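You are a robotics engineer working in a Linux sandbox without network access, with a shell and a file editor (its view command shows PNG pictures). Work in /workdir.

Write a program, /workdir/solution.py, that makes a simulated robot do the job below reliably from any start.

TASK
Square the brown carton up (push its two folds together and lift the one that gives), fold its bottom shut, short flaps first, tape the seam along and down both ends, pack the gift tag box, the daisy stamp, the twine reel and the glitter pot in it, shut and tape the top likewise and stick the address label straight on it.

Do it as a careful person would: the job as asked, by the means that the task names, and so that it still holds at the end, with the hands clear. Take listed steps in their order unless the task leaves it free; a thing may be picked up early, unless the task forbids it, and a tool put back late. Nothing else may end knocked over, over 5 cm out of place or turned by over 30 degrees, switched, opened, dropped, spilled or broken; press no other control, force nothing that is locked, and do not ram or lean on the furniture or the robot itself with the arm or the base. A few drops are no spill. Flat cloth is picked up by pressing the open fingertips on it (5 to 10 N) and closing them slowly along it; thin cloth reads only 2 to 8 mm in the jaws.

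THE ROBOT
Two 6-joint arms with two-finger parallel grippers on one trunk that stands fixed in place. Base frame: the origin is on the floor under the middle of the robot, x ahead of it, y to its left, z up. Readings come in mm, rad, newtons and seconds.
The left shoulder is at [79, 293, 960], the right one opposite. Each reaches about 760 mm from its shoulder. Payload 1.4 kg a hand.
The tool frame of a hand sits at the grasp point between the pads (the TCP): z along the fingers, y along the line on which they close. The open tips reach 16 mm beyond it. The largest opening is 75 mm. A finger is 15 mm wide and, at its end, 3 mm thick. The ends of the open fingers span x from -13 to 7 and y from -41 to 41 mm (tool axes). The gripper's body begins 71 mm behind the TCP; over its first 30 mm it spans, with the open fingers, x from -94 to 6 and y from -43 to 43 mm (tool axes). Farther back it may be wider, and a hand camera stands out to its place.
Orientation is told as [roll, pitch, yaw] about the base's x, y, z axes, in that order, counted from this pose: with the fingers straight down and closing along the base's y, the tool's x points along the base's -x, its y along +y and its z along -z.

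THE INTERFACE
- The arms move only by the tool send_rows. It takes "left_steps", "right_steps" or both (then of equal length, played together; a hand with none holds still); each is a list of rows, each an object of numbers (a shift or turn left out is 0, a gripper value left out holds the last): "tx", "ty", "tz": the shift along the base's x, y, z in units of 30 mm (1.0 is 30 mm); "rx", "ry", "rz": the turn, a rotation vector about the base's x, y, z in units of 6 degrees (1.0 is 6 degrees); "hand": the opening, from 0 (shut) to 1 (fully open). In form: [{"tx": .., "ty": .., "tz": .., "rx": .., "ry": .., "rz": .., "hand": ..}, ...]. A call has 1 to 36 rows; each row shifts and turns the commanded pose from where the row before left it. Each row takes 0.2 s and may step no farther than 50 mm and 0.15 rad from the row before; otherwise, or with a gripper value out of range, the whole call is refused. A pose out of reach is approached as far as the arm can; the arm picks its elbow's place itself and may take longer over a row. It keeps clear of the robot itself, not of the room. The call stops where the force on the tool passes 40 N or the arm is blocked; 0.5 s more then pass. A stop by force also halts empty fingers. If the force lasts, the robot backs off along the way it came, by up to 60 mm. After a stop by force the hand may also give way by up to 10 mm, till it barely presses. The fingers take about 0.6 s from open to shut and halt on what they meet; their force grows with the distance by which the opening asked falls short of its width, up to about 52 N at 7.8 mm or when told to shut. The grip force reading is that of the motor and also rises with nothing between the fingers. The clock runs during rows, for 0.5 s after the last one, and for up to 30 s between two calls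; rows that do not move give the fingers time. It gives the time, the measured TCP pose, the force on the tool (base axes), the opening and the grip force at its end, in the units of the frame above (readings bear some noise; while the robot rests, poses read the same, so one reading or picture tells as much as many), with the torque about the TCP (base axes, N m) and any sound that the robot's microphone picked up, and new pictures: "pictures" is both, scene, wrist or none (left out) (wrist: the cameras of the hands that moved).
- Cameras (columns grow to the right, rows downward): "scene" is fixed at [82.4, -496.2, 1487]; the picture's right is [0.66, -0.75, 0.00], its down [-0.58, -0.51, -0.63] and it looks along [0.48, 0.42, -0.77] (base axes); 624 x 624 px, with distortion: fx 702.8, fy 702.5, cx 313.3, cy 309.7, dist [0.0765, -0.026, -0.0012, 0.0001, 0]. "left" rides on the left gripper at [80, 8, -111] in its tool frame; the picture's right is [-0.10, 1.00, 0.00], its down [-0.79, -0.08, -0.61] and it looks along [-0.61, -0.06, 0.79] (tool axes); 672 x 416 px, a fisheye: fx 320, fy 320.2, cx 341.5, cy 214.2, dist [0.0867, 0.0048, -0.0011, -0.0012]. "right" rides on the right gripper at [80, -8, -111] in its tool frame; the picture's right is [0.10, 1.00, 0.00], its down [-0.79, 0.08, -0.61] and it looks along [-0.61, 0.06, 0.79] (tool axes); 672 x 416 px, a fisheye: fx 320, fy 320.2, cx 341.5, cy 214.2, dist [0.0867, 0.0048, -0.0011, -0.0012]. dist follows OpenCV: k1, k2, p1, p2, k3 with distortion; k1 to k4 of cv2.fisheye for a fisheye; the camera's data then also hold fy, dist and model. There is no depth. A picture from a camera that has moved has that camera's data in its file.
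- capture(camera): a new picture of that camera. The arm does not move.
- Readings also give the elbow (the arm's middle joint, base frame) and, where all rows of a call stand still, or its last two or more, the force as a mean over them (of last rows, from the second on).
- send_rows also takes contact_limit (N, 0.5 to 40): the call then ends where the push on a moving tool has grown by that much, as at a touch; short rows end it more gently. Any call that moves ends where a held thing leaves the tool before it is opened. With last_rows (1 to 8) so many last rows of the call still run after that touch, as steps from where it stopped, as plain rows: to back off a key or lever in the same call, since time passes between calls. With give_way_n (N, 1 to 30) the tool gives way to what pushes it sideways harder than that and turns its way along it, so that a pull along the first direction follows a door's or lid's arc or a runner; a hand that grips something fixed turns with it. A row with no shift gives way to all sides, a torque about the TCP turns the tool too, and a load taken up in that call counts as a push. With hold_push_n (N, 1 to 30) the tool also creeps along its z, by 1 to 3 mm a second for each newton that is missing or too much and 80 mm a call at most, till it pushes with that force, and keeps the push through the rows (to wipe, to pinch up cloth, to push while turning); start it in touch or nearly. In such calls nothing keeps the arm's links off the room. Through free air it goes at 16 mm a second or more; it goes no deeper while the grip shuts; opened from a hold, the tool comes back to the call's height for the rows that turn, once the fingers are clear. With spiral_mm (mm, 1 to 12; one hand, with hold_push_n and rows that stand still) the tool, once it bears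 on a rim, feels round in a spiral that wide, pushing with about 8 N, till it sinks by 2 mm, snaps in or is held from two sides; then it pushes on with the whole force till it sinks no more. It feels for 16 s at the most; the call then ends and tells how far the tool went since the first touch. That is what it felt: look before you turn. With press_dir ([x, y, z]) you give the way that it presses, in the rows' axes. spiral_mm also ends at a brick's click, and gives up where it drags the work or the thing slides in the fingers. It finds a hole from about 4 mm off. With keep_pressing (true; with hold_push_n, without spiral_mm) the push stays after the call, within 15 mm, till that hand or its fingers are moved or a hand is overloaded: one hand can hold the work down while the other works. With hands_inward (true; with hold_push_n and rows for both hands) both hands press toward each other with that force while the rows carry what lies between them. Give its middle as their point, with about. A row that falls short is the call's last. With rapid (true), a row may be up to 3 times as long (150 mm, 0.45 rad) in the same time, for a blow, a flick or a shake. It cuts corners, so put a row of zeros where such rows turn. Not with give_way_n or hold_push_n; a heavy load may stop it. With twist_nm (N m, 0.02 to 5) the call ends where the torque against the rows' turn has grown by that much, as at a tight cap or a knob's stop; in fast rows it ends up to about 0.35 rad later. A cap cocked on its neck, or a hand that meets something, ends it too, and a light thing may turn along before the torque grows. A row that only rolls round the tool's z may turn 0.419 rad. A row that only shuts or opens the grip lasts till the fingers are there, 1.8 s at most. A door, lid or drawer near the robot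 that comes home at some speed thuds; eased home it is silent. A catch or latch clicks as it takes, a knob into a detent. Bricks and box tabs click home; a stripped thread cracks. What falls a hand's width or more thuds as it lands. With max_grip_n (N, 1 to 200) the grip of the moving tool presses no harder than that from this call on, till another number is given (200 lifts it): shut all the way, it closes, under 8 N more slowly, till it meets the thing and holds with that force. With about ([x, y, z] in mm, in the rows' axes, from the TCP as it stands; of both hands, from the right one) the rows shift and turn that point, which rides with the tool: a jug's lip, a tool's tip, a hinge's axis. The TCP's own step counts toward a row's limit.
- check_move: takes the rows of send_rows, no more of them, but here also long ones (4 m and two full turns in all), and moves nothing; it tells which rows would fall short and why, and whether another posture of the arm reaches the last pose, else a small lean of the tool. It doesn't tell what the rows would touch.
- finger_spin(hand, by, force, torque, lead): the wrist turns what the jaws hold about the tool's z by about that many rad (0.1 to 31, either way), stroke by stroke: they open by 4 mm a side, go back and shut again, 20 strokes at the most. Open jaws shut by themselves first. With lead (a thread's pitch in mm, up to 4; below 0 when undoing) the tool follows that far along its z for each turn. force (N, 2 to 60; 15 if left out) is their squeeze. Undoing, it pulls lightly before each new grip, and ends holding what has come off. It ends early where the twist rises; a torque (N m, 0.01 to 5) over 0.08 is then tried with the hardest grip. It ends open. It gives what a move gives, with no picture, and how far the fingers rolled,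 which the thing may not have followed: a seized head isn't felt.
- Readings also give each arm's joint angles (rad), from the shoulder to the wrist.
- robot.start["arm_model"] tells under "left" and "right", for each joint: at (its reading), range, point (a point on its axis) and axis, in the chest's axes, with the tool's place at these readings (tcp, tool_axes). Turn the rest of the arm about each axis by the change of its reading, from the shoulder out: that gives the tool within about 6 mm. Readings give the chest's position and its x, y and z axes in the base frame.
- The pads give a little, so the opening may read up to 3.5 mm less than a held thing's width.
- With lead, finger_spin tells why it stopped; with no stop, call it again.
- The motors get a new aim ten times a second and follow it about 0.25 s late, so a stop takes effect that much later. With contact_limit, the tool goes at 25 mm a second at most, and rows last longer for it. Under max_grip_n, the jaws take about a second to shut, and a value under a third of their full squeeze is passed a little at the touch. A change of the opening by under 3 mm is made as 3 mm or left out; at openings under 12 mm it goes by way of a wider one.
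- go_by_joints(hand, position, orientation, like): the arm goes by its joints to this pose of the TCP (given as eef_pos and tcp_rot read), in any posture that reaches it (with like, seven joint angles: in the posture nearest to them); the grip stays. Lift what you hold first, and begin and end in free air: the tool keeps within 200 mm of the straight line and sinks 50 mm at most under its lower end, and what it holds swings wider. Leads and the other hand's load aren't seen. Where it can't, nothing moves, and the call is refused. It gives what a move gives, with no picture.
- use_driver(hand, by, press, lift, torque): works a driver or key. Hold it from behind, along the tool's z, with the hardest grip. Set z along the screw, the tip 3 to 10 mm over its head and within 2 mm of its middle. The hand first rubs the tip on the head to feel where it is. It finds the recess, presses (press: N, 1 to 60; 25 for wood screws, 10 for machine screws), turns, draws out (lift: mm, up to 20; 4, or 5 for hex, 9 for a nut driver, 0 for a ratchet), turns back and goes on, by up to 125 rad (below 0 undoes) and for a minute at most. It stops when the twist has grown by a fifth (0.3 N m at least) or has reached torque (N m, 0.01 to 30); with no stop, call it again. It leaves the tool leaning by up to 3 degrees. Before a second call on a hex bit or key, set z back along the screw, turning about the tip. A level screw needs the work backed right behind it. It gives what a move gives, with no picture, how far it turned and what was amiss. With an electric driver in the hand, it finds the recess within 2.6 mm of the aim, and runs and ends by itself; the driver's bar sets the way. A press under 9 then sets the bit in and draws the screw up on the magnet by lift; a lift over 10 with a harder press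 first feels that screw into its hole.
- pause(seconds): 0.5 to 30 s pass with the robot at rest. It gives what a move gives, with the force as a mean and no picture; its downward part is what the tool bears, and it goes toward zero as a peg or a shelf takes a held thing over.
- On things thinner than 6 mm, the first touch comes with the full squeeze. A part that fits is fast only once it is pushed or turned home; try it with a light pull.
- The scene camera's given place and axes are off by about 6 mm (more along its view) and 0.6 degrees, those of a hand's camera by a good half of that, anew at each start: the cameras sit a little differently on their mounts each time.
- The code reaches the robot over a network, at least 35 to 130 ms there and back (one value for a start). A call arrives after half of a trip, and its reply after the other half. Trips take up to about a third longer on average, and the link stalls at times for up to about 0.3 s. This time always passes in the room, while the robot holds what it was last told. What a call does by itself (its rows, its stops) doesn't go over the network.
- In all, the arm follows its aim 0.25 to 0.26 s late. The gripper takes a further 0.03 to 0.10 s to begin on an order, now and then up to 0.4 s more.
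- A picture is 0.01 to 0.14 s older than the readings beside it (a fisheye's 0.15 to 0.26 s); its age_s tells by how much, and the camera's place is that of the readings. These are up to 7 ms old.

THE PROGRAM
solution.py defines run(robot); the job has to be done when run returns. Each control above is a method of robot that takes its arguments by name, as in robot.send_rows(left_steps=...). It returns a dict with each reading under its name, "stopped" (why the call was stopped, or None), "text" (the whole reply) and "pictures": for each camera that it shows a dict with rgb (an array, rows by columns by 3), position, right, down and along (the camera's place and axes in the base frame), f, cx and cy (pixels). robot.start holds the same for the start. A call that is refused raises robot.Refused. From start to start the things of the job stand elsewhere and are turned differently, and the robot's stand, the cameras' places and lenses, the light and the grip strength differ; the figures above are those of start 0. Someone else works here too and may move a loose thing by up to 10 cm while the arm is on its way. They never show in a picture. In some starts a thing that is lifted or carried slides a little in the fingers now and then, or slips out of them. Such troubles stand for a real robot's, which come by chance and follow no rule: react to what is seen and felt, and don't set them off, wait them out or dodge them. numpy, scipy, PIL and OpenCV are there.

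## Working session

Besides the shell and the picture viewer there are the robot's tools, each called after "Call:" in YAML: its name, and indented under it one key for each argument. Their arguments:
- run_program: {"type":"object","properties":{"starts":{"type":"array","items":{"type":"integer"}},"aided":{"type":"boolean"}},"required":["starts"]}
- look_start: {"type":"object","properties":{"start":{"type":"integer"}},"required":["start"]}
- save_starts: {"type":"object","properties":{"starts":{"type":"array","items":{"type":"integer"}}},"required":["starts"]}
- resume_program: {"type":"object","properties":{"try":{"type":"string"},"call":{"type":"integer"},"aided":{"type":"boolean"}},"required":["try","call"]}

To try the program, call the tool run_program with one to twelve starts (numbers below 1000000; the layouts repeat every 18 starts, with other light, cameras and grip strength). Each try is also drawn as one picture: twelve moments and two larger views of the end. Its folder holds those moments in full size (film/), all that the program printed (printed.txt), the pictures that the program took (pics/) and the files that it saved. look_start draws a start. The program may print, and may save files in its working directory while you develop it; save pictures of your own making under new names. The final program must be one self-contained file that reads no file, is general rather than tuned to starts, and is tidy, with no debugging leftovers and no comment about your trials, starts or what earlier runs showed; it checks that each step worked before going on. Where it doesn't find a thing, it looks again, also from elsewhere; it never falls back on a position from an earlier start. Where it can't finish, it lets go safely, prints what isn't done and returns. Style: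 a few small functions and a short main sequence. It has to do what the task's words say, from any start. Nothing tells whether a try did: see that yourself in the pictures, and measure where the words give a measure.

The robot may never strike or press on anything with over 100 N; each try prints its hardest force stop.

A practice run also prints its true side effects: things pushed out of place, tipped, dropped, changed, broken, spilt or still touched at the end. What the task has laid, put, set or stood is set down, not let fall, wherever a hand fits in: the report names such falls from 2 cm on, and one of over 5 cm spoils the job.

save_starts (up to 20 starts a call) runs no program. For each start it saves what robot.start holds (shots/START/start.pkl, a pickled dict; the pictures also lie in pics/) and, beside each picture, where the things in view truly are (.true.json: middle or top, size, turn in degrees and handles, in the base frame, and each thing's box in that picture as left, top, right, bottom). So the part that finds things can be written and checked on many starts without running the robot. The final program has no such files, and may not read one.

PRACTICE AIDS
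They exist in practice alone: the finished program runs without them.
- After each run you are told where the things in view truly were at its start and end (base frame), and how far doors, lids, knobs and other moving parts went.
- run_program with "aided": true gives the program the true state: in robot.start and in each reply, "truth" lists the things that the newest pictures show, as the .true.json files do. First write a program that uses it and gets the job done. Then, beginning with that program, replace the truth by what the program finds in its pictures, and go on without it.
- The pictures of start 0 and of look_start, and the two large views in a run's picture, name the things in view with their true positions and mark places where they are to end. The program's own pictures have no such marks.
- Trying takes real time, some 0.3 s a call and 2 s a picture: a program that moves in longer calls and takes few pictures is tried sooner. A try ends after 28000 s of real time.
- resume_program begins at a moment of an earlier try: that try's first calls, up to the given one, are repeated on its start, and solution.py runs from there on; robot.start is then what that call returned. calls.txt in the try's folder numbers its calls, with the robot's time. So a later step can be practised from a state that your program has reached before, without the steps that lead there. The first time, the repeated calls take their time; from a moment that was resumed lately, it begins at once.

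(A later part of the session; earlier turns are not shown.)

```bash
cd /workdir; cat src/f_c_fold.py
```

```text
# ---------------------------------------------------------------- working the carton

def drag_flat(rig, goal):
    """Presses open fingertips on the flat carton and draws it to a place."""
    carton = rig.carton
    yaws, leans = vec(*itertools.product(range(0, 360, 15), range(0, 51, 10))).T
    fronts = slide(underside(carton), goal, (0, 0, 0.25, 0.5, 0.75, 1))
    paths = fronts @ touch(vec([0, -75, 60], *[[0, -75, 7]] * 5), Z, (turn(Z, yaws) @ turn(Y, leans) @ DOWN)[:, None])[0]
    arm, plan = rig.either({arm: best(arm, paths, rig.fixtures(), 1, leans / 10 + weakness(arm, paths[:, 1], 12)) for arm in rig.arms})
    rig.grip({arm: 1})
    approach(rig, {arm: plan})
    rig.move({arm: plan[1]}, speed=10)
    pull = 3 * unit((plan[-1] - plan[1])[:3, 3] + 0.1 * Z)
    rig.work({arm: [(T, share * pull - 10 * Z) for T, share in zip(plan[1:], (0, 1, 1, 1, 1))]}, most=5)
    reached = arm.now() if rig.robot else arm.goal
    rig.go({arm: [(reached, -10 * Z), reached, pose(50 * Z) @ reached]}, speed=15)
    carton.T = lying(goal, carton.shear).T


def plan_opening(rig, angles):
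    """The ways of a hand at each fold as the carton opens by these angles, and the places of the wall that stays on the mat."""
    (left, right), front = rig.arms, underside(rig.carton)
    widest = np.maximum.accumulate(angles)
    late, ups = np.interp(widest, (55, 97), (0, 1)), np.interp(widest[2:], (35, 62), (0, 26))
    fronts = front @ pose(-60 * late[:, None] * Y)
    folds = (fronts @ pose((0, -105, BOARD), turn(X, -angles)) @ pose(-153.5 * Y))[:, :3, 3]
    tips = folds - np.r_[16, 14, np.full(11, 8), 20, 35][:, None] * front[:3, 1] + np.r_[45, np.interp(angles[1:], (2, 60), (-6, -10))][:, None] * Z
    leans, yaws, more, overs = vec(*itertools.product(range(-20, 61, 5), range(-30, 31, 10), (0, 15), (10, 18))).T[..., None]
    paths = tip_at(tips, front[:3, :3] @ turn(Y, -leans - more * late) @ turn(X, -overs) @ facing(-Z, Y) @ turn(Z, yaws))
    costs = (np.abs(leans) + np.abs(yaws) + more)[:, 0] / 5 + 2 * weakness(right, paths[:, 4], 25, front[:3, 1])
    plans = {right: rig.choose(right, paths, [], 0, costs)}
    stops = (fronts @ pose(vec([0, 118, 55], [0, 113, 4], *[[0, 106 - up / slope, up] for up, slope in zip(ups, np.tan(np.radians(widest[2:])))])))[:, :3, 3]
    leans, unders, yaws = vec(*itertools.product(range(5, 51, 5), range(15, 41, 5), range(-45, 46, 15))).T[..., None]
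    paths = tip_at(stops, front[:3, :3] @ turn(X, -18 * late) @ turn(Y, -leans) @ turn(X, -unders) @ facing(-Z, -X) @ turn(Z, yaws))
    costs = (np.abs(leans - 15) + 2 * np.abs(unders - 30) + np.abs(yaws))[:, 0] / 5 + 2 * weakness(left, paths[:, 4], 22, front[:3, 1])
    plans[left] = rig.choose(left, paths, lying(fronts, angles - 90).blocks(), 0, costs)
    return plans, fronts


def open_up(rig):
    """Pushes the two folds of the flat carton together and raises the one that gives."""
    flat = rig.carton.shear < -80
    angles = np.maximum(vec(2, 2, 2, 3, 5, 12, 24, 35, 48, 62, 78, 97, 70, 45, 25), 0 if flat else rig.carton.shear + 90)
    (left, right), (plans, fronts) = rig.arms, plan_opening(rig, angles)
    inward = fronts[0, :3, 1]
    most = min(arm.strength(arm.joints(plans[arm][4])[0], inward) + 4 * (arm is left) for arm in rig.arms)
    note("strength", *[arm.strength(arm.joints(plans[arm][4])[0], inward).round() for arm in rig.arms])
    rig.adopt(right, 0, (most - 18.5) / 2, None)
    pushes = np.minimum(vec(0, 0, 4, 14, 25, 25, 21, 12, 6, 3, 2, 2, 0, 0, 0), most if flat else 8)[:, None]
    presses = 7 * (np.abs(np.arange(15) - 4.5) < 3)[:, None]
    forces = {right: pushes * (fronts[0, :3, :3] @ turn(X, -angles / 3) @ Y), left: -(0.9 * pushes + 1) * inward - presses * Z}

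    def advance(steps, speed):
        rig.go({arm: list(zip(plans[arm][steps], forces[arm][steps])) for arm in rig.arms}, speed)
        brief(rig, "open", left.force, right.force, "%.1f" % np.linalg.norm(apply(left.now(), TIP) - apply(right.now(), TIP)))
        return np.linalg.norm(apply(left.now(), TIP) - apply(right.now(), TIP))

    rig.grip({left: 0, right: 0})
    approach(rig, plans, None)
    rig.move({arm: plans[arm][1] for arm in rig.arms}, speed=15, within=1.5)
    rig.go({left: [(plans[left][2], forces[left][2])]}, speed=5)
    advance([2, 3], 4)
    for _ in range(3):
        opened = advance([4] * 15, 4) - advance([5] * 8 + [6], 4) > 4 or not flat
        if opened:
            break
    for steps, speed in (([7, 8], 4), ([9, 10, 11], 6), ([12, 13, 14], 15)) if opened else (([4, 3, 2, 1], 6),):
        advance(steps, speed)
    rig.move({arm: pose(40 * Z - 25 * arm.sign * inward) @ arm.goal for arm in rig.arms})
    rig.expect(opened, "the carton's folds did not give")
    rig.carton = lying(fronts[-1], OPENED)


def stand_up(rig, goal):
    """Takes the lying carton by its upper flap, draws its far lower edge to the goal while raising it, and rolls it upright over that edge."""
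    carton = rig.carton
    edge = pose((inv(carton.T) @ carton.flap("long", -1, end=-1) @ pose(FLAP * Z * (carton.folds["long", -1, -1] < 45)))[:3, 3])
    tilts, lifts = vec(0, 0, 0, 12, 25, 38, 50, 61, 72, 72, 81, 90, 90, 90), vec(0, 0, 0, 0, 0, 3, 7, 10, 12, 6, 3, 0, 0, 0)
    start = carton.T @ edge @ pose(R=turn(Y, 90))
    end = goal @ pose(R=turn(Z, 180 * (goal[:3, 1] @ start[:3, 1] < 0))) @ edge
    stages = carton.moved(pose(lifts[:, None] * Z) @ slide(start, end, np.minimum(tilts / 72, 1)) @ pose(R=turn(Y, tilts - 90)) @ inv(edge))
    paths, costs = [], []
    for first, last, along, yaw, roll in itertools.product((-15, -25, -35, -45), (-4, 4, 12), (-60, -40, -20, 0), range(-50, 51, 10), (0, 180)):
        flaps = stages.flap("long", 1, np.interp(tilts, (0, 72, 90), (first, -6, last)))
        flaps[:3] = pose(vec([-45, 0, 8], [-10, 0, -0.5 * abs(first)], [0, 0, 0]) @ start[:3, :3].T) @ flaps[:3]
        flaps[-1] = flaps[-1] @ pose((0, 0, 55))
        heights = 35 + max(-first - 25, 0) * (tilts > 0)
        paths.append(flaps @ pose(along * X + heights[:, None] * Z, turn(Y, yaw) @ turn(X, 180) @ turn(Z, roll)))
        costs.append(abs(first) / 5 + (last + abs(along) / 2 + abs(yaw) / 2) / 12)
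    blocks, openings = rig.fixtures(*stages.blocks(but=[("long", 1, 1)])), np.r_[0.8, 0.8, np.zeros(10), 0.6, 0.6]
    arm, plan = rig.either({arm: best(arm, np.array(paths), blocks, openings, np.array(costs)) for arm in rig.arms})
    rig.rest(rig.other(arm))
    pinch(rig, {arm: plan}, 0.8, 3)
    rig.former, carton.T = carton.moved(), goal
    rig.go({arm: plan[3:9]}, speed=12)
    brief(rig, "raised", arm.lag()[0])
    rig.go({arm: [(T, -press * Z) for T, press in zip(plan[9:-1], (0, 1, 3, 4))]}, speed=10)
    brief(rig, "stood", arm.lag()[0])
    release(rig, {arm: plan[-1]}, 0.6)


def pinches(rig, arm, stages, kind, side):
    """A plan to take an upright flap from above, to keep hold of it through the carton's stages, and to let go."""
    paths, costs = [], []
    middle = 0 if kind == "short" else side * arm.sign * 55
    bends = (0, -7, -14) if np.any(np.greater(stages.shear, 20)) else (0,)
    for bend, height, along, yaw, roll in itertools.product(bends, (52, 62), (-30, -15, 0, 15, 30), range(-60, 61, 10), (0, 180)):
        grips = stages.flap(kind, side, bend * np.clip(stages.shear / 40, 0, 1)) @ pose((middle + along, 0, height), turn(Y, yaw) @ turn(X, 180) @ turn(Z, roll))
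        grips[[0, -1]] = lifted(grips[[0, -1]])
        paths.append(grips)
        costs.append((abs(along) + abs(yaw) / 2 - 2 * bend + height) / 12)
    openings = np.r_[0.5, 0.5, np.zeros(len(grips) - 4), 0.5, 0.5]
    return best(arm, np.array(paths), rig.fixtures(*stages.blocks(but=[(kind, side, 1)])), openings, np.array(costs))


def pinch(rig, plans, opening=0.5, steps=2):
    """Takes hold of flaps as the first poses of each hand's plan tell."""
    rig.grip({arm: opening for arm in plans})
    approach(rig, plans)
    rig.go({arm: plan[1:steps] for arm, plan in plans.items()}, speed=10)
    rig.grip({arm: 0 for arm in plans}, rows=5)
    note("pinched", [arm.width for arm in plans])
    rig.expect(all(1 < arm.width < 8 for arm in plans), "the fingers missed the flap")
    for arm in plans:
        arm.taken_at = arm.goal


def release(rig, goals, opening=0.5):
    """Ends all pushing, opens the hands and takes them to these poses."""
    rig.go({arm: [arm.goal] for arm in goals})
    for arm in goals:
        arm.unload()
    rig.grip({arm: opening for arm in goals})
    rig.move(goals, speed=15, within=6)


def square(rig, spot, over=57):
    """Takes both short flaps, bends the carton past square so that it stays square, and sets it on the spot."""
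    carton = rig.carton
    shears = np.r_[[carton.shear] * 2, np.linspace(carton.shear, over, 7), over / 2, 0, 0, 0]
    places = slide(carton.T @ pose(R=turn(Z, carton.shear / 2)), spot, np.r_[0, 0, 0, 0.4, 0.8, np.ones(8)]) @ pose(R=turn(Z, -shears / 2))
    places[:, 2, 3] += np.r_[0, 0, np.full(9, 10), -3, -3]
    plans = {arm: rig.adopt(arm, *pinches(rig, arm, carton.moved(places, shears), "short", -arm.sign)) for arm in rig.arms}
    pinch(rig, plans)
    rig.go({arm: plan[2:9] for arm, plan in plans.items()}, speed=12)
    rig.go({arm: plan[9:-1] for arm, plan in plans.items()}, speed=12)
    carton.T, carton.shear = spot, 0.0
    release(rig, {arm: plan[-1] for arm, plan in plans.items()})


def hold(rig, arms, flaps, spot):
    """The one of these hands that does it best pinches one of these flaps. Returns it, and its way to draw the carton to the spot."""
    stages = rig.carton.moved(slide(rig.carton.T, spot, (0, 0, 0.25, 0.5, 0.75, 1, 1)))
    arm, plan = rig.either({arm: max([pinches(rig, arm, stages, *flap) for flap in flaps], key=lambda plan: plan[0]) for arm in arms})
    rig.rest(rig.other(arm))
    pinch(rig, {arm: plan})
    return arm, plan


def shift(rig, spot):
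    """Draws the carton to a spot by one of its upright flaps."""
    if not within(rig.carton.T, spot, 12, 4):
        arm, plan = hold(rig, rig.arms, [flap for flap in PANELS if rig.carton.folds[(*flap, 1)] < 20], spot)
        rig.go({arm: plan[2:-1]}, speed=12)
        rig.work({arm: [(plan[-2], np.zeros(3))]}, most=2)
        rig.carton.T = spot
        release(rig, {arm: plan[-1]})


def sweep(rig, arm, kind, side, angles, things, radius=58):
    """The best way for shut fingers to come to a flap, to sweep it through these angles and to draw back."""
    frames, options = rig.carton.flap(kind, side, angles), []
    stages = rig.carton.moved()
    stages.folds[kind, side, 1] = angles + 2
    for along in (0, -20, 20) if kind == "short" else (0,):
        points = (frames @ pose(vec([along, 20, radius + 15], *[[along, 2, radius]] * (len(angles) - 2), [along, 22, radius])))[:, :3, 3]
        poses, slopes = touch(points, frames[:, :3, 1], DOWNWARD[:, None])
        rises = -DOWNWARD[..., 2] @ frames[:, :3, 2].T
        poses[..., :3, 3] += (np.maximum(-slopes, 0) * (FLAP - radius) / np.maximum(rises, 0.3))[..., None] * frames[:, :3, 1]
        costs = abs(along) / 100 + 12 * np.maximum(np.interp(angles, (40, 80), (0.25, 0.1)) - slopes, 0)
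        options.append(smoothest(arm, poses, rig.fixtures(*stages.blocks(), *things), 0, costs))
        if options[-1][1] > 2:
            break
    return rig.adopt(arm, *max(options, key=lambda option: option[0]))


def bend(rig, kind, side):
    """Pinches a flap, bends it part of the way down and lets its crease set."""
    carton, first = rig.carton, rig.carton.folds[kind, side, 1]
    angles, folded = vec(first, first, 20, 40, 56, 32, 32), carton.moved()
    folded.folds[kind, side, 1] = angles
    places = list(itertools.product(range(-60, 61, 30) if kind == "long" else range(-40, 41, 20), range(-50, 51, 10)))
    places += [(end * 92, end * yaw) for end in (1, -1) for yaw in range(0, 91, 10) if kind == "long"]
    grips = np.array([pose((along, 0, 61), turn(Y, yaw) @ turn(X, 180) @ turn(Z, roll)) for along, yaw in places for roll in (0, 180)])
    paths = carton.flap(kind, side, angles) @ grips[:, None] @ pose(-np.r_[45, np.zeros(5), 45][:, None] * Z)
    blocks = rig.fixtures(*folded.blocks(but=[(kind, side, 1)]))
    costs = np.abs(grips[:, 0, 3]) / 10 * (kind == "short")
    arm, plan = rig.either({arm: best(arm, paths, blocks, np.r_[0.45, 0.45, 0, 0, 0, 0.35, 0.35], costs) for arm in rig.arms})
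    rig.rest(rig.other(arm))
    pinch(rig, {arm: plan}, 0.45)
    arm.point = apply(inv(plan[1]) @ carton.flap(kind, side), (0, 0, 0))
    rig.go({arm: [(T, -6 * Z) for T in plan[1:5]]}, speed=12)
    rig.wait(6)
    snap(rig, "bent")
    rig.go({arm: [(plan[5], -4 * Z)]}, speed=12)
    carton.folds[kind, side, 1] = 32
    release(rig, {arm: plan[-1]}, 0.35)


def fold_short(rig, side):
    """Sweeps a short flap down into the carton and lets its crease set, while the other hand holds the carton."""
    carton, arm, other = rig.carton, rig.arms[side < 0], rig.arms[side > 0]
    _, holding = hold(rig, [other], [("short", -side)] if carton.folds["short", -side, 1] < 20 else [("long", 1), ("long", -1)], carton.T)
    first = carton.folds["short", side, 1]
    angles = np.r_[first, np.linspace(first, 150, 10 - int(first // 15)), 112, 90]
    plan = sweep(rig, arm, "short", side, angles, arm_blocks(other))
    rig.grip({arm: 0})
    rig.travel(arm, plan[0], within=2)
    pushes = -carton.flap("short", side, angles)[:, :3, 1] * np.interp(angles - first, (0, 15 + first, 90), (0, 3.5, 4.5))[:, None]
    backing = 2 * carton.wall("short", side)[:3, 1] * (first < 20) - pushes * (1, 1, 0) - 13 * Z
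    rig.work({arm: list(zip(plan, pushes))[1:-2], other: [(other.goal, push) for push in backing[1:-2]]}, within=7, helper=other)
    rig.wait(5)
    snap(rig, "folded")
    rig.go({arm: plan[-2:], other: [other.goal] * 2}, speed=12)
    carton.folds["short", side, 1] = 88
    rig.rest(arm)
    release(rig, {other: holding[-1]})


def press_long(rig):
    """Presses both long flaps down together, a hand on each, so that the carton stays where it is, and lets their creases set."""
    carton, paths = rig.carton, {}
    rig.grip({arm: 0 for arm in rig.arms})
    for arm in rig.arms:
        first = carton.folds["long", -arm.sign, 1]
        angles = np.r_[first - 4, np.linspace(first - 2, 90, 5), 70, 52]
        plan = sweep(rig, arm, "long", -arm.sign, angles, [block(carton.T, (0, -400, TOP + 15), (400 * arm.sign, 400, 600))])
        approach(rig, {arm: plan})
        paths[arm] = list(zip(plan, -carton.flap("long", -arm.sign, angles)[:, :3, 1] * (0.6, 0.6, 1) * vec(0, 0, 3, 6, 8, 10, 0, 0)[:, None]))
    rig.work({arm: path[1:-2] for arm, path in paths.items()}, most=3)
    rig.wait(6)
    snap(rig, "pressed")
    rig.go({arm: path[-2:] for arm, path in paths.items()}, speed=12)
    carton.folds["long", 1, 1] = carton.folds["long", -1, 1] = 52
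    rig.rest(*rig.arms)


def press_top(rig, arm, places, press, things):
    """Presses shut fingertips on the taped top, at one of the places (x, y, cost) where they are clear of these things."""
    axes = ORIENTATIONS[touch(Z, Z, ORIENTATIONS)[1] > 0.3]
    points = places[:, None, None] * (1, 1, 0) + (TOP + vec(35, 0))[:, None] * Z
    paths = touch(apply(rig.carton.T, points), Z, axes[:, None])[0].reshape(-1, 2, 4, 4)
    plan = rig.choose(arm, paths, things + rig.carton.blocks(), 0, np.repeat(places[:, 2], len(axes)) + weakness(arm, paths[:, -1], press))
    rig.grip({arm: 0})
    rig.travel(arm, plan[0], within=2)
    rig.go({arm: [plan[1], (plan[1], -press * Z)]}, speed=10)


def lift_off(rig, arm):
    rig.go({arm: [arm.goal, pose(45 * Z) @ arm.goal]}, speed=15)
    rig.rest(arm)


def tip_over(rig, spot):
    """Takes the carton between two fingertips and tips it on to its right side. The right hand lets it down and slips out."""
    (left, right), carton = rig.arms, rig.carton
    tilts = vec(0, 0, 0, 0, 10, 20, 30, 40, 50, 60, 70, 76, 82, 87, 90, 90)
    levels = slide(carton.T, spot, np.minimum(tilts / 60, 1))
    frames = levels @ pose(R=turn(Y, -tilts))
    frames[:, 2, 3] = TABLE + (HALF[2] + FLAP) * np.cos(np.radians(tilts)) + HALF[0] * np.sin(np.radians(tilts))
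    stages, normals = carton.moved(frames), frames[:, :3, 0]
    outs, squeezes = HALF[0] + np.r_[30, 6, np.zeros(13), 30], np.r_[0, 0, 0, np.full(7, 6), 5, 4, 4, 4, 4, 0]
    points = frames[:, :3, 3] + 18 * frames[:, :3, 2]
    tips = points - (outs + 3)[:, None] * normals
    tips[-5:] = (frames[-5:] @ pose((-HALF[0], 0, TOP)))[:, :3, 3] + vec(32, 30, 12, -15, -40)[:, None] * spot[:3, 0]
    tips[-5:, 2] = TABLE + vec(24, 7, 6, 6, 15)
    paths, costs = [], []
    for first, least, yaw, side in itertools.product((10, 20, 30), (8, 13, 18), range(-50, 51, 10), (1, -1)):
        dips = np.interp(tilts, (20, 60, 70, 76, 82), (first, least, least, 22, 32))
        paths.append(tip_at(tips, levels[:, :3, :3] @ turn(Z, yaw) @ turn(Y, dips) @ facing(X, side * Y)))
        costs.append(abs(yaw) / 15 + first / 20 + least / 2)
    plans = {right: rig.choose(right, np.array(paths), carton.moved(np.concatenate([frames[:9], pose(999 * Z) @ frames[9:]])).blocks(), 0, np.array(costs))}
    poses, slopes = touch(points + outs[:, None] * normals, normals, DOWNWARD[:, None])
    plans[left] = rig.adopt(left, *smoothest(left, poses, rig.fixtures(*stages.blocks()), 0, 10 * np.maximum(0.2 - slopes, 0), 3))
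    rig.grip({left: 0, right: 0})
    approach(rig, plans)
    rig.move({arm: plan[1] for arm, plan in plans.items()}, speed=12, within=2)
    forces = {left: -squeezes[:, None] * normals, right: (squeezes * np.interp(tilts, (70, 82), (1, 0)))[:, None] * normals}
    rig.former, carton.T = carton.moved(), frames[-1] @ pose(R=turn(X, 180))
    carton.folds = {(kind, side, -end): angle for (kind, side, end), angle in carton.folds.items()}
    for k in range(2, len(tilts)):
        rig.go({arm: [(plan[k], forces[arm][k])] for arm, plan in plans.items()}, speed=10)
        brief(rig, tilts[k], *[arm.lag()[0] for arm in rig.arms])
    rig.rest(right, left)
```

```bash
cd /workdir; cat src/y_job.py src/z_run.py dev/harness.py
```

```text
# ---------------------------------------------------------------- the job

def spots(rig, ideal, heading_at, height, outline=box(-78, 78, -108, 108), count=14):
    """Free places on the table for the carton, unlike each other, those nearest to an ideal place and heading first."""
    places = apply(rig.mat, [(x, y, 0) for x in range(-170, 101, 10) for y in range(-150, 201, 10)])
    turns = vec(0, -12, 12, -24, 24)
    poses = pose(places[:, None], turn(Z, vec(*map(heading_at, places))[:, None] + turns)).reshape(-1, 4, 4)
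    rim = np.concatenate([np.linspace(a, b, 6, endpoint=False) for a, b in zip(outline, np.roll(outline, 1, 0))])
    points = rim @ np.swapaxes(poses[:, :3, :2], 1, 2) + poses[:, None, :3, 3] + 15 * Z
    inside = apply(inv(rig.mat), points)[..., 0] - TABLE_EDGE
    free = (inside.min(1) > -30) & (inside[:, 3::6].min(1) > 8) & (distances(points, rig.fixtures(but=["table"])).min(1) > 25)
    costs = (np.linalg.norm(places[:, :2] - ideal, axis=1)[:, None] / 40 + np.abs(turns) / 12).ravel()
    chosen = []
    for T in poses[free][np.argsort(costs[free])]:
        if len(chosen) < count and not any(within(T, other, 35, 10) for other in chosen):
            chosen.append(T)
    return [pose(height * Z) @ T for T in chosen]


def near_arm(rig):
    return min(rig.arms, key=lambda arm: np.linalg.norm(arm.base - apply(rig.mat, -150 * X)))


def folding_spots(rig, height):
    arm = near_arm(rig)
    return spots(rig, (400, -80 * arm.sign), lambda place: arm.bearing(place) - 20 * arm.sign, height)


def standing_spots(rig):
    return [T @ pose(R=turn(Z, -rig.carton.shear / 3)) for T in folding_spots(rig, HALF[2] + FLAP)]


def survey(rig):
    """Finds the things of the job, with the arms out of the way."""
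    mat = rig.mat
    rig.places = {"table": mat, "room": mat, "trunk": np.eye(4), "leaflet": mat @ pose(160 * X, turn(Y, 42)),
                  "gun": mat @ pose((0, -320, 29)), "feeder": mat @ pose((70, 310, 75)), "tray": mat @ pose((-105, 320, 0))}
    rig.rest(*rig.arms)
    rig.places["leaflet"] = find_leaflet(rig.look(), mat)
    for name in ("gun", "feeder", "tray", *GOODS):
        rig.places.setdefault(name, rig.places["tray"] @ pose(4 * Z, turn(Z, 90)))
        seek(rig, name)
    rig.places["label"], rig.gun_home = rig.places["feeder"], rig.places["gun"]
    rig.carton = lying(mat @ pose((-55, 60, 0)), FLAT)


def seek(rig, name):
    """Finds a thing with the scene camera, or else with a hand's camera from above."""
    if not find(rig, name):
        poses = pose(rig.places[name][:3, 3], DOWNWARD) @ pose((30, 0, -160))
        arm, plan = rig.either({arm: best(arm, poses[:, None], rig.around(arm), 1, 20 * DOWNWARD[:, 2, 2]) for arm in rig.arms})
        rig.travel(arm, plan[0])
        rig.expect(find(rig, name, arm), f"the {name} was not found")
        rig.rest(arm)


def lay_out(rig):
    """Draws the flat carton to a place where the hands can open it, unless it lies in one."""
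    def trial(rig, front):
        rig.carton = lying(front, FLAT)
        open_up(rig)
        stand_up(rig, standing_spots(rig)[0])

    others = [T @ pose(75 * Y) for T in spots(rig, (410, -210), lambda _: heading(rig.mat) / 4, 0, box(-127, 127, -180, 180))]
    for _ in range(3):
        front = underside(rig.carton)
        goal = rehearsed(rig, [front] + others, trial, 0.1)
        if within(front, goal, 12, 4):
            break
        drag_flat(rig, goal)
        locate(rig)
        others = [goal]


def erect(rig):
    locate(rig, shears=UNSQUARED)
    if not rig.carton.stands() and rig.carton.shear < -62:
        if rig.carton.shear < -80:
            lay_out(rig)
        open_up(rig)
        locate(rig, shears=UNSQUARED)
        rig.expect(rig.carton.shear > -62, "the carton did not open")


def stand(rig):
    erect(rig)
    if not rig.carton.stands():
        stand_up(rig, rehearsed(rig, standing_spots(rig), stand_up))
        locate(rig, shears=UNSQUARED[1:])
        rig.expect(rig.carton.stands(), "the carton fell back")


def fold_both_shorts(rig):
    """Folds the short flaps that are still up, the far hand's first."""
    for side in (near_arm(rig).sign, -near_arm(rig).sign):
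        if rig.carton.folds["short", side, 1] < 20 and not rig.packed:
            bend(rig, "short", side)
            locate(rig, [("short", side)])
        if rig.carton.folds["short", side, 1] < 76:
            fold_short(rig, side)
            locate(rig, [("short", side)])
            rig.expect(rig.carton.folds["short", side, 1] >= 76, "a short flap sprang back")


def square_up(rig):
    def trial(rig, spot):
        square(rig, spot)
        fold_both_shorts(rig)

    locate(rig, shears=[rig.carton.shear + more for more in (0, -12, 12)])
    if abs(rig.carton.shear) > 5:
        square(rig, rehearsed(rig, folding_spots(rig, HALF[2] + FLAP), trial))
        locate(rig, shears=range(-24, 17, 8))
        rig.expect(abs(rig.carton.shear) < 5, "the carton did not stay square")


def fold_shorts(rig):
    def trial(rig, spot):
        shift(rig, spot)
        fold_both_shorts(rig)

    locate(rig)
    options = folding_spots(rig, rig.carton.T[2, 3] - TABLE)
    shift(rig, rehearsed(rig, [rig.carton.T] * within(rig.carton.T, options[0], 80, 30) + options, trial))
    locate(rig)
    fold_both_shorts(rig)


def ready_gun(rig):
    """Turns the lying gun, unless the hand can take it for work as it is."""
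    if plan_work_grip(rig, rig.places["gun"])[1] < 0:
        swing_gun(rig, *gun_berths(rig))
        rig.rest(rig.right)
        seek(rig, "gun")


def fold_both_longs(rig):
    for side in (1, -1):
        if rig.carton.folds["long", side, 1] < 22:
            bend(rig, "long", side)
            locate(rig, [("long", side)])
    press_long(rig)


def run_tape(rig):
    lift_gun(rig)
    tape(rig)
    put_back(rig, rig.right)
    rig.rest(rig.right)


def fold_longs(rig):
    def trial(rig, spot):
        shift(rig, spot)
        rig.carton.T = spot
        fold_both_longs(rig)
        run_tape(rig)
        if rig.packed:
            lay_label(rig)

    locate(rig)
    if min(rig.carton.folds["long", side, 1] for side in (1, -1)) < 20:
        shift(rig, rehearsed(rig, spots(rig, (455, -120), lambda place: rig.right.bearing(place) + 27, rig.carton.T[2, 3] - TABLE), trial, 0.8))
        locate(rig)
    fold_both_longs(rig)
    locate(rig, [("long", 1), ("long", -1)])
    rig.expect(min(rig.carton.folds["long", side, 1] for side in (1, -1)) > 40, "a long flap sprang back")


def taped(rig):
    """Whether the seam shows tape from end to end."""
    view = rig.look()
    seam = view.sample(np.float32(coloured(view, (15, 45), (0.62, 1))), apply(rig.carton.T, [[(x, y, TOP) for x in (-10, 10)] for y in range(-95, 96, 10)]))
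    note("taped", seam.mean())
    return seam.mean() > 0.7


def tape_end(rig):
    ready_gun(rig)
    locate(rig)
    run_tape(rig)
    locate(rig)
    rig.expect(rig.robot is None or taped(rig), "the tape does not cover the seam")


def upright(rig, spot):
    stand_up(rig, flat_pose(*spot[:2, 3], heading(spot), TABLE + TOP))


def turn_over(rig):
    def trial(rig, spot):
        tip_over(rig, spot)
        upright(rig, spot)

    locate(rig)
    if rig.carton.folds["long", 1, 1] > 45:
        rig.turning_spot = rehearsed(rig, spots(rig, (470, -90), lambda place: rig.right.bearing(place) + 42, 78, box(-60, 135, -108, 108)), trial, 0.5)
        tip_over(rig, rig.turning_spot)
        locate(rig)
    if not rig.carton.stands():
        upright(rig, rig.turning_spot)
        locate(rig)
    rig.expect(rig.carton.stands() and rig.carton.folds["long", 1, 1] < 45, "the carton did not turn over")


def pack_goods(rig):
    def trial(rig, spot):
        shift(rig, spot)
        for name in [name for name in GOODS if name not in rig.packed]:
            pack(rig, near_arm(rig), name)

    arm = near_arm(rig)
    locate(rig)
    if not rig.packed:
        shift(rig, rehearsed(rig, spots(rig, (425, -215 * arm.sign), arm.bearing, TOP), trial, 0.8))
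    for name in [name for name in GOODS if name not in rig.packed]:
        locate(rig)
        find(rig, name)
        pack(rig, arm, name)


def return_gun(rig):
    offsets = list(itertools.product((0, -15, 15), (0, -15, 15), (0, -12, 12)))
    swing_gun(rig, np.array([rig.gun_home @ flat_pose(*offset, 0) for offset in offsets]), np.abs(offsets).sum(1) / 5)
    rig.rest(rig.right)
    seek(rig, "gun")
    rig.expect(within(rig.places["gun"], rig.gun_home, 40, 24), "the tape gun is not back in its place")


def stick_label(rig):
    locate(rig)
    seek(rig, "feeder")
    lay_label(rig)
    locate(rig)
    rig.places["label"] = rig.carton.T @ LABEL_PLACE
    rig.expect(find(rig, "label", reach=60), "the label is not on the carton")
    note("label at", apply(inv(rig.carton.T), rig.places["label"][:3, 3]), heading(inv(rig.carton.T) @ rig.places["label"]))
    smooth_down(rig, rig.places.pop("label"))
    snap(rig, "labelled")


STEPS = [("measure the cameras and arms", calibrate), ("find the things", survey), ("open the carton", erect), ("stand it up", stand),
         ("square it", square_up), ("fold the bottom's short flaps", fold_shorts), ("ready the tape gun", ready_gun),
         ("fold the bottom's long flaps", fold_longs), ("tape the bottom", tape_end), ("turn the carton over", turn_over),
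         ("pack the goods", pack_goods), ("fold the top's short flaps", fold_shorts), ("fold the top's long flaps", fold_longs),
         ("tape the top", tape_end), ("stick the label on", stick_label), ("put the tape gun back", return_gun)]


def withdraw(rig):
    """Sets down what the hands hold, lets go and takes the arms out of the way."""
    for arm in rig.arms:
        try:
            arm.accept()
            if arm.load and arm.width > 10:
                put_back(rig, arm)
            elif arm.load:
                rig.places[arm.load] = pose((arm.goal - arm.taken_at)[:3, 3] * (1, 1, 0)) @ arm.taken_at @ inv(arm.grip)
            arm.unload()
            rig.grip({arm: min(arm.width / 75 + 0.3, 1)}, max_grip_n=200)
            if rig.places:
                rig.move({arm: lifted(arm.goal)}, speed=15)
                rig.rest(arm)
        except Trouble as trouble:
            print(f"The {arm.side} arm could not withdraw: {trouble}.")


def persist(rig, step, tries=3):
    """Does a step, and begins it anew if something goes wrong. Tells whether it was done."""
    for _ in range(tries):
        try:
            step(rig)
            return True
        except Trouble as trouble:
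            print(f"Trouble: {trouble}.")
            troubled(rig, trouble)
            withdraw(rig)
    return False


def run(robot):
    rig = Rig(robot)
    for k, (_, step) in enumerate(STEPS):
        if not persist(rig, step):
            print("Not done:", ", ".join(words for words, _ in STEPS[k:]) + ".")
            return
    print("The carton is packed, taped and labelled.")


# ---- development harness
import pickle, json, os, time, traceback, sys, types, base64
np.set_printoptions(precision=1, suppress=True, linewidth=200)
MOD = sys.modules['job'] = types.ModuleType('job')
for _n, _c in list(globals().items()):
    if isinstance(_c, type) and _c.__module__ == __name__:
        _c.__module__ = 'job'; setattr(MOD, _n, _c)
class Counted:
    def __init__(self, robot, n=0):
        self._r, self.n, self.start, self.Refused, self.last, self.t = robot, n, robot.start, robot.Refused, robot.start, 0
    def __getattr__(self, name):
        f = getattr(self._r, name)
        def g(**kw):
            self.n += 1
            r = f(**kw)
            self.last = r; self.t = r.get('t', self.t)
            with open('trace.txt', 'a') as o:
                o.write(f"{self.n} t={self.t} {name} {[(k, len(v) if 'steps' in k else v) for k, v in kw.items()]} {where()} stopped={r.get('stopped')} " + ' '.join(f"{s[0].upper()} {r.get(s+'_eef_pos')} F{r.get(s+'_wrist_force')} w{r.get(s+'_gripper_width')}" for s in ('left', 'right') if s+'_steps' in kw) + ' ' + ' | '.join(l for l in r['text'].split('\n') if not any(l.startswith(w) for w in ('t:', 'left_', 'right_', 'chest', 'left joints allow', 'right joints allow', 'taken'))) + '\n')
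            if 'truth' in r:
                with open('truth.pkl', 'ab') as o: pickle.dump((self.n, self.t, r['truth']), o)
            return r
        return g
def where():
    f, names = sys._getframe(2), []
    while f and f.f_code.co_name not in ('persist', 'run'):
        if f.f_code.co_name not in ('play', 'follow', 'go', 'g', 'note', '<lambda>', '<dictcomp>', '<listcomp>', 'adopt', 'choose', 'either'): names.append(f.f_code.co_name)
        f = f.f_back
    return '/'.join(names[::-1])
ROBOT, DEPTH, T0 = [None], [0], time.time()
def note(*a):
    if DEPTH[0] and a[0] != 'rehearsed': return
    if a and isinstance(a[0], str) and a[0] in ('plan', 'STOPPED'): a = (*a, where())
    with open('log.txt', 'a') as o:
        print(f'[{ROBOT[0].n}]', *a, file=o)
_rehearsed = rehearsed
def rehearsed(*a, **k):
    DEPTH[0] += 1
    try: return _rehearsed(*a, **k)
    finally: DEPTH[0] -= 1
def real(f):
    def g(rig, *a, **k):
        if rig.robot is not None:
            try: return f(rig, *a, **k)
            except Exception: note('HOOK FAILED', traceback.format_exc())
    return g
_take = Rig.take
def take(rig, reply):
    _take(rig, reply)
    try:
        for a in rig.arms:
            t = a.load and {t['name']: t for t in reply.get('truth', [])}.get(TRUE.get(a.load, a.load))
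            if t:
                with open('held.pkl', 'ab') as o: pickle.dump((rig.robot.n, a.load, a.now(), a.grip, a.width, t), o)
    except Exception: pass
Rig.take = take
def checkpoint(rig, name):
    r, rig.robot = rig.robot, None
    reply, rig.reply = rig.reply, None
    pickle.dump((r.n, rig), open(f'ck_{name}.pkl', 'wb'))
    rig.robot, rig.reply = r, reply
    note('CHECKPOINT', name, 't', r.t, 'real %.0f cpu %.0f' % (time.time() - T0, time.process_time()))
def begin(robot):
    if not CK:
        ROBOT[0] = Counted(robot)
        return Rig(ROBOT[0])
    n, rig = pickle.loads(base64.b64decode(CK))
    rig.robot = ROBOT[0] = Counted(robot, n)
    fresh = Rig(ROBOT[0])
    for k, v in vars(fresh).items(): vars(rig).setdefault(k, v)
    for a in rig.arms:
        for k, v in vars(fresh.left).items(): vars(a).setdefault(k, v)
    rig.take(rig.robot.pause(seconds=0.5))
    return rig
def things(rig):
    return {t['name'].replace('brown carton ', ''): t for t in rig.robot.last.get('truth', [])}
def angles_of(T):
    return ' '.join(f"{''.join(w[0] for w in n.split()[:2])}{t['now']:.0f}" for n, t in sorted(T.items(), key=lambda i: i[0].split()[1:]) if 'now' in t and abs(t['now']) > 2 and n not in ('right wall', 'back wall'))
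def keep(rig, view, name, **more):
    d = dict(vars(view)); d['rgb'] = cv2.imencode('.png', view.rgb[..., ::-1])[1]; d['clear'] = cv2.imencode('.png', np.uint8(view.clear * 255))[1]
    pickle.dump(dict(view=d, truth=things(rig), carton=rig.carton, places=rig.places, arms={a.side: (a.now(), a.q, a.width) for a in rig.arms}, **more), open(f'v_{rig.robot.n:04d}_{name}.pkl', 'wb'))
@real
def snap(rig, name, arm=None):
    if SNAPS or name == 'trouble':
        keep(rig, rig.look(arm), name)
    brief(rig, name)
@real
def brief(rig, *more):
    T = things(rig); c = T.get('brown carton')
    note('   ', *([vec(*c['centre']), c['yaw'], c['tilt']] if c else []), angles_of(T), *more)
@real
def gunlog(rig):
    R = rig.right; G = inv(rig.carton.T) @ R.now() @ inv(R.grip)
    brief(rig, 'roller', apply(G, ROLLER), 'th %.0f' % (np.degrees(np.arctan2(G[2, 0], G[1, 0])) % 360), 'F', R.force, rig.sounds[-60:].replace('heard:', ''))
TRUE = {'gun': 'blue tape gun', 'feeder': 'address label', 'label': 'address label', 'tray': 'picking tray'}
@real
def noted(rig, name, view, place, score):
    t = things(rig).get(TRUE.get(name, name))
    keep(rig, view, 'find_' + name.split()[-1], thing=name, place=place, score=score)
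    note('find', name, 'hand' if view.fisheye else 'scene', 'score %.2f' % score, 'moved', gap(rig.places[name], place), *(['err', place[:2, 3] - t['centre'][:2], '%.1f' % wrap(heading(place) - t['yaw'], 90)] if t else []))
@real
def located(rig, view, seen):
    T = things(rig); c = T.get('brown carton')
    keep(rig, view, 'carton', seen=seen)
    errs = []
    if c:
        errs = ['err', min([seen.wall('long', s)[:3, 3] - c['centre'] for s in (1, -1)], key=np.linalg.norm), '%.1f' % wrap(np.degrees(np.arctan2(seen.T[1, 1], seen.T[0, 1])) - c['yaw'], 180), 'tilt', c['tilt']]
    note('located', seen.T[:3, 3], 'shear %.1f' % seen.shear, 'moved', gap(rig.carton.T, seen.T), *errs, 'flaps', vec(*[seen.folds[k, s, 1] for k, s in PANELS]), angles_of(T))
@real
def troubled(rig, trouble):
    note('TROUBLE', trouble, '/'.join(f.name for f in traceback.extract_tb(trouble.__traceback__)))
    snap(rig, 'trouble')
    rig.troubles = vars(rig).get('troubles', 0) + 1
    if rig.troubles > MOST_TROUBLES: raise SystemExit
def drive(robot):
    rig = begin(robot)
    try:
        for k, (words, step) in enumerate(STEPS):
            if vars(rig).get('stage', 0) <= k <= STOP:
                rig.stage = k
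                checkpoint(rig, str(k)); note('=====', words)
                if not persist(rig, step):
                    note('GAVE UP', words); print('GAVE UP', k, words); return
                rig.stage = k + 1
        checkpoint(rig, str(rig.stage)); note('ALL DONE'); print('done up to', rig.stage)
    except SystemExit: print('exit at', rig.stage)
    except Exception:
        note('CRASH', traceback.format_exc()); print('CRASH', rig.stage, traceback.format_exc()[-300:])
run, STOP, SNAPS, MOST_TROUBLES = drive, 99, True, 4
```

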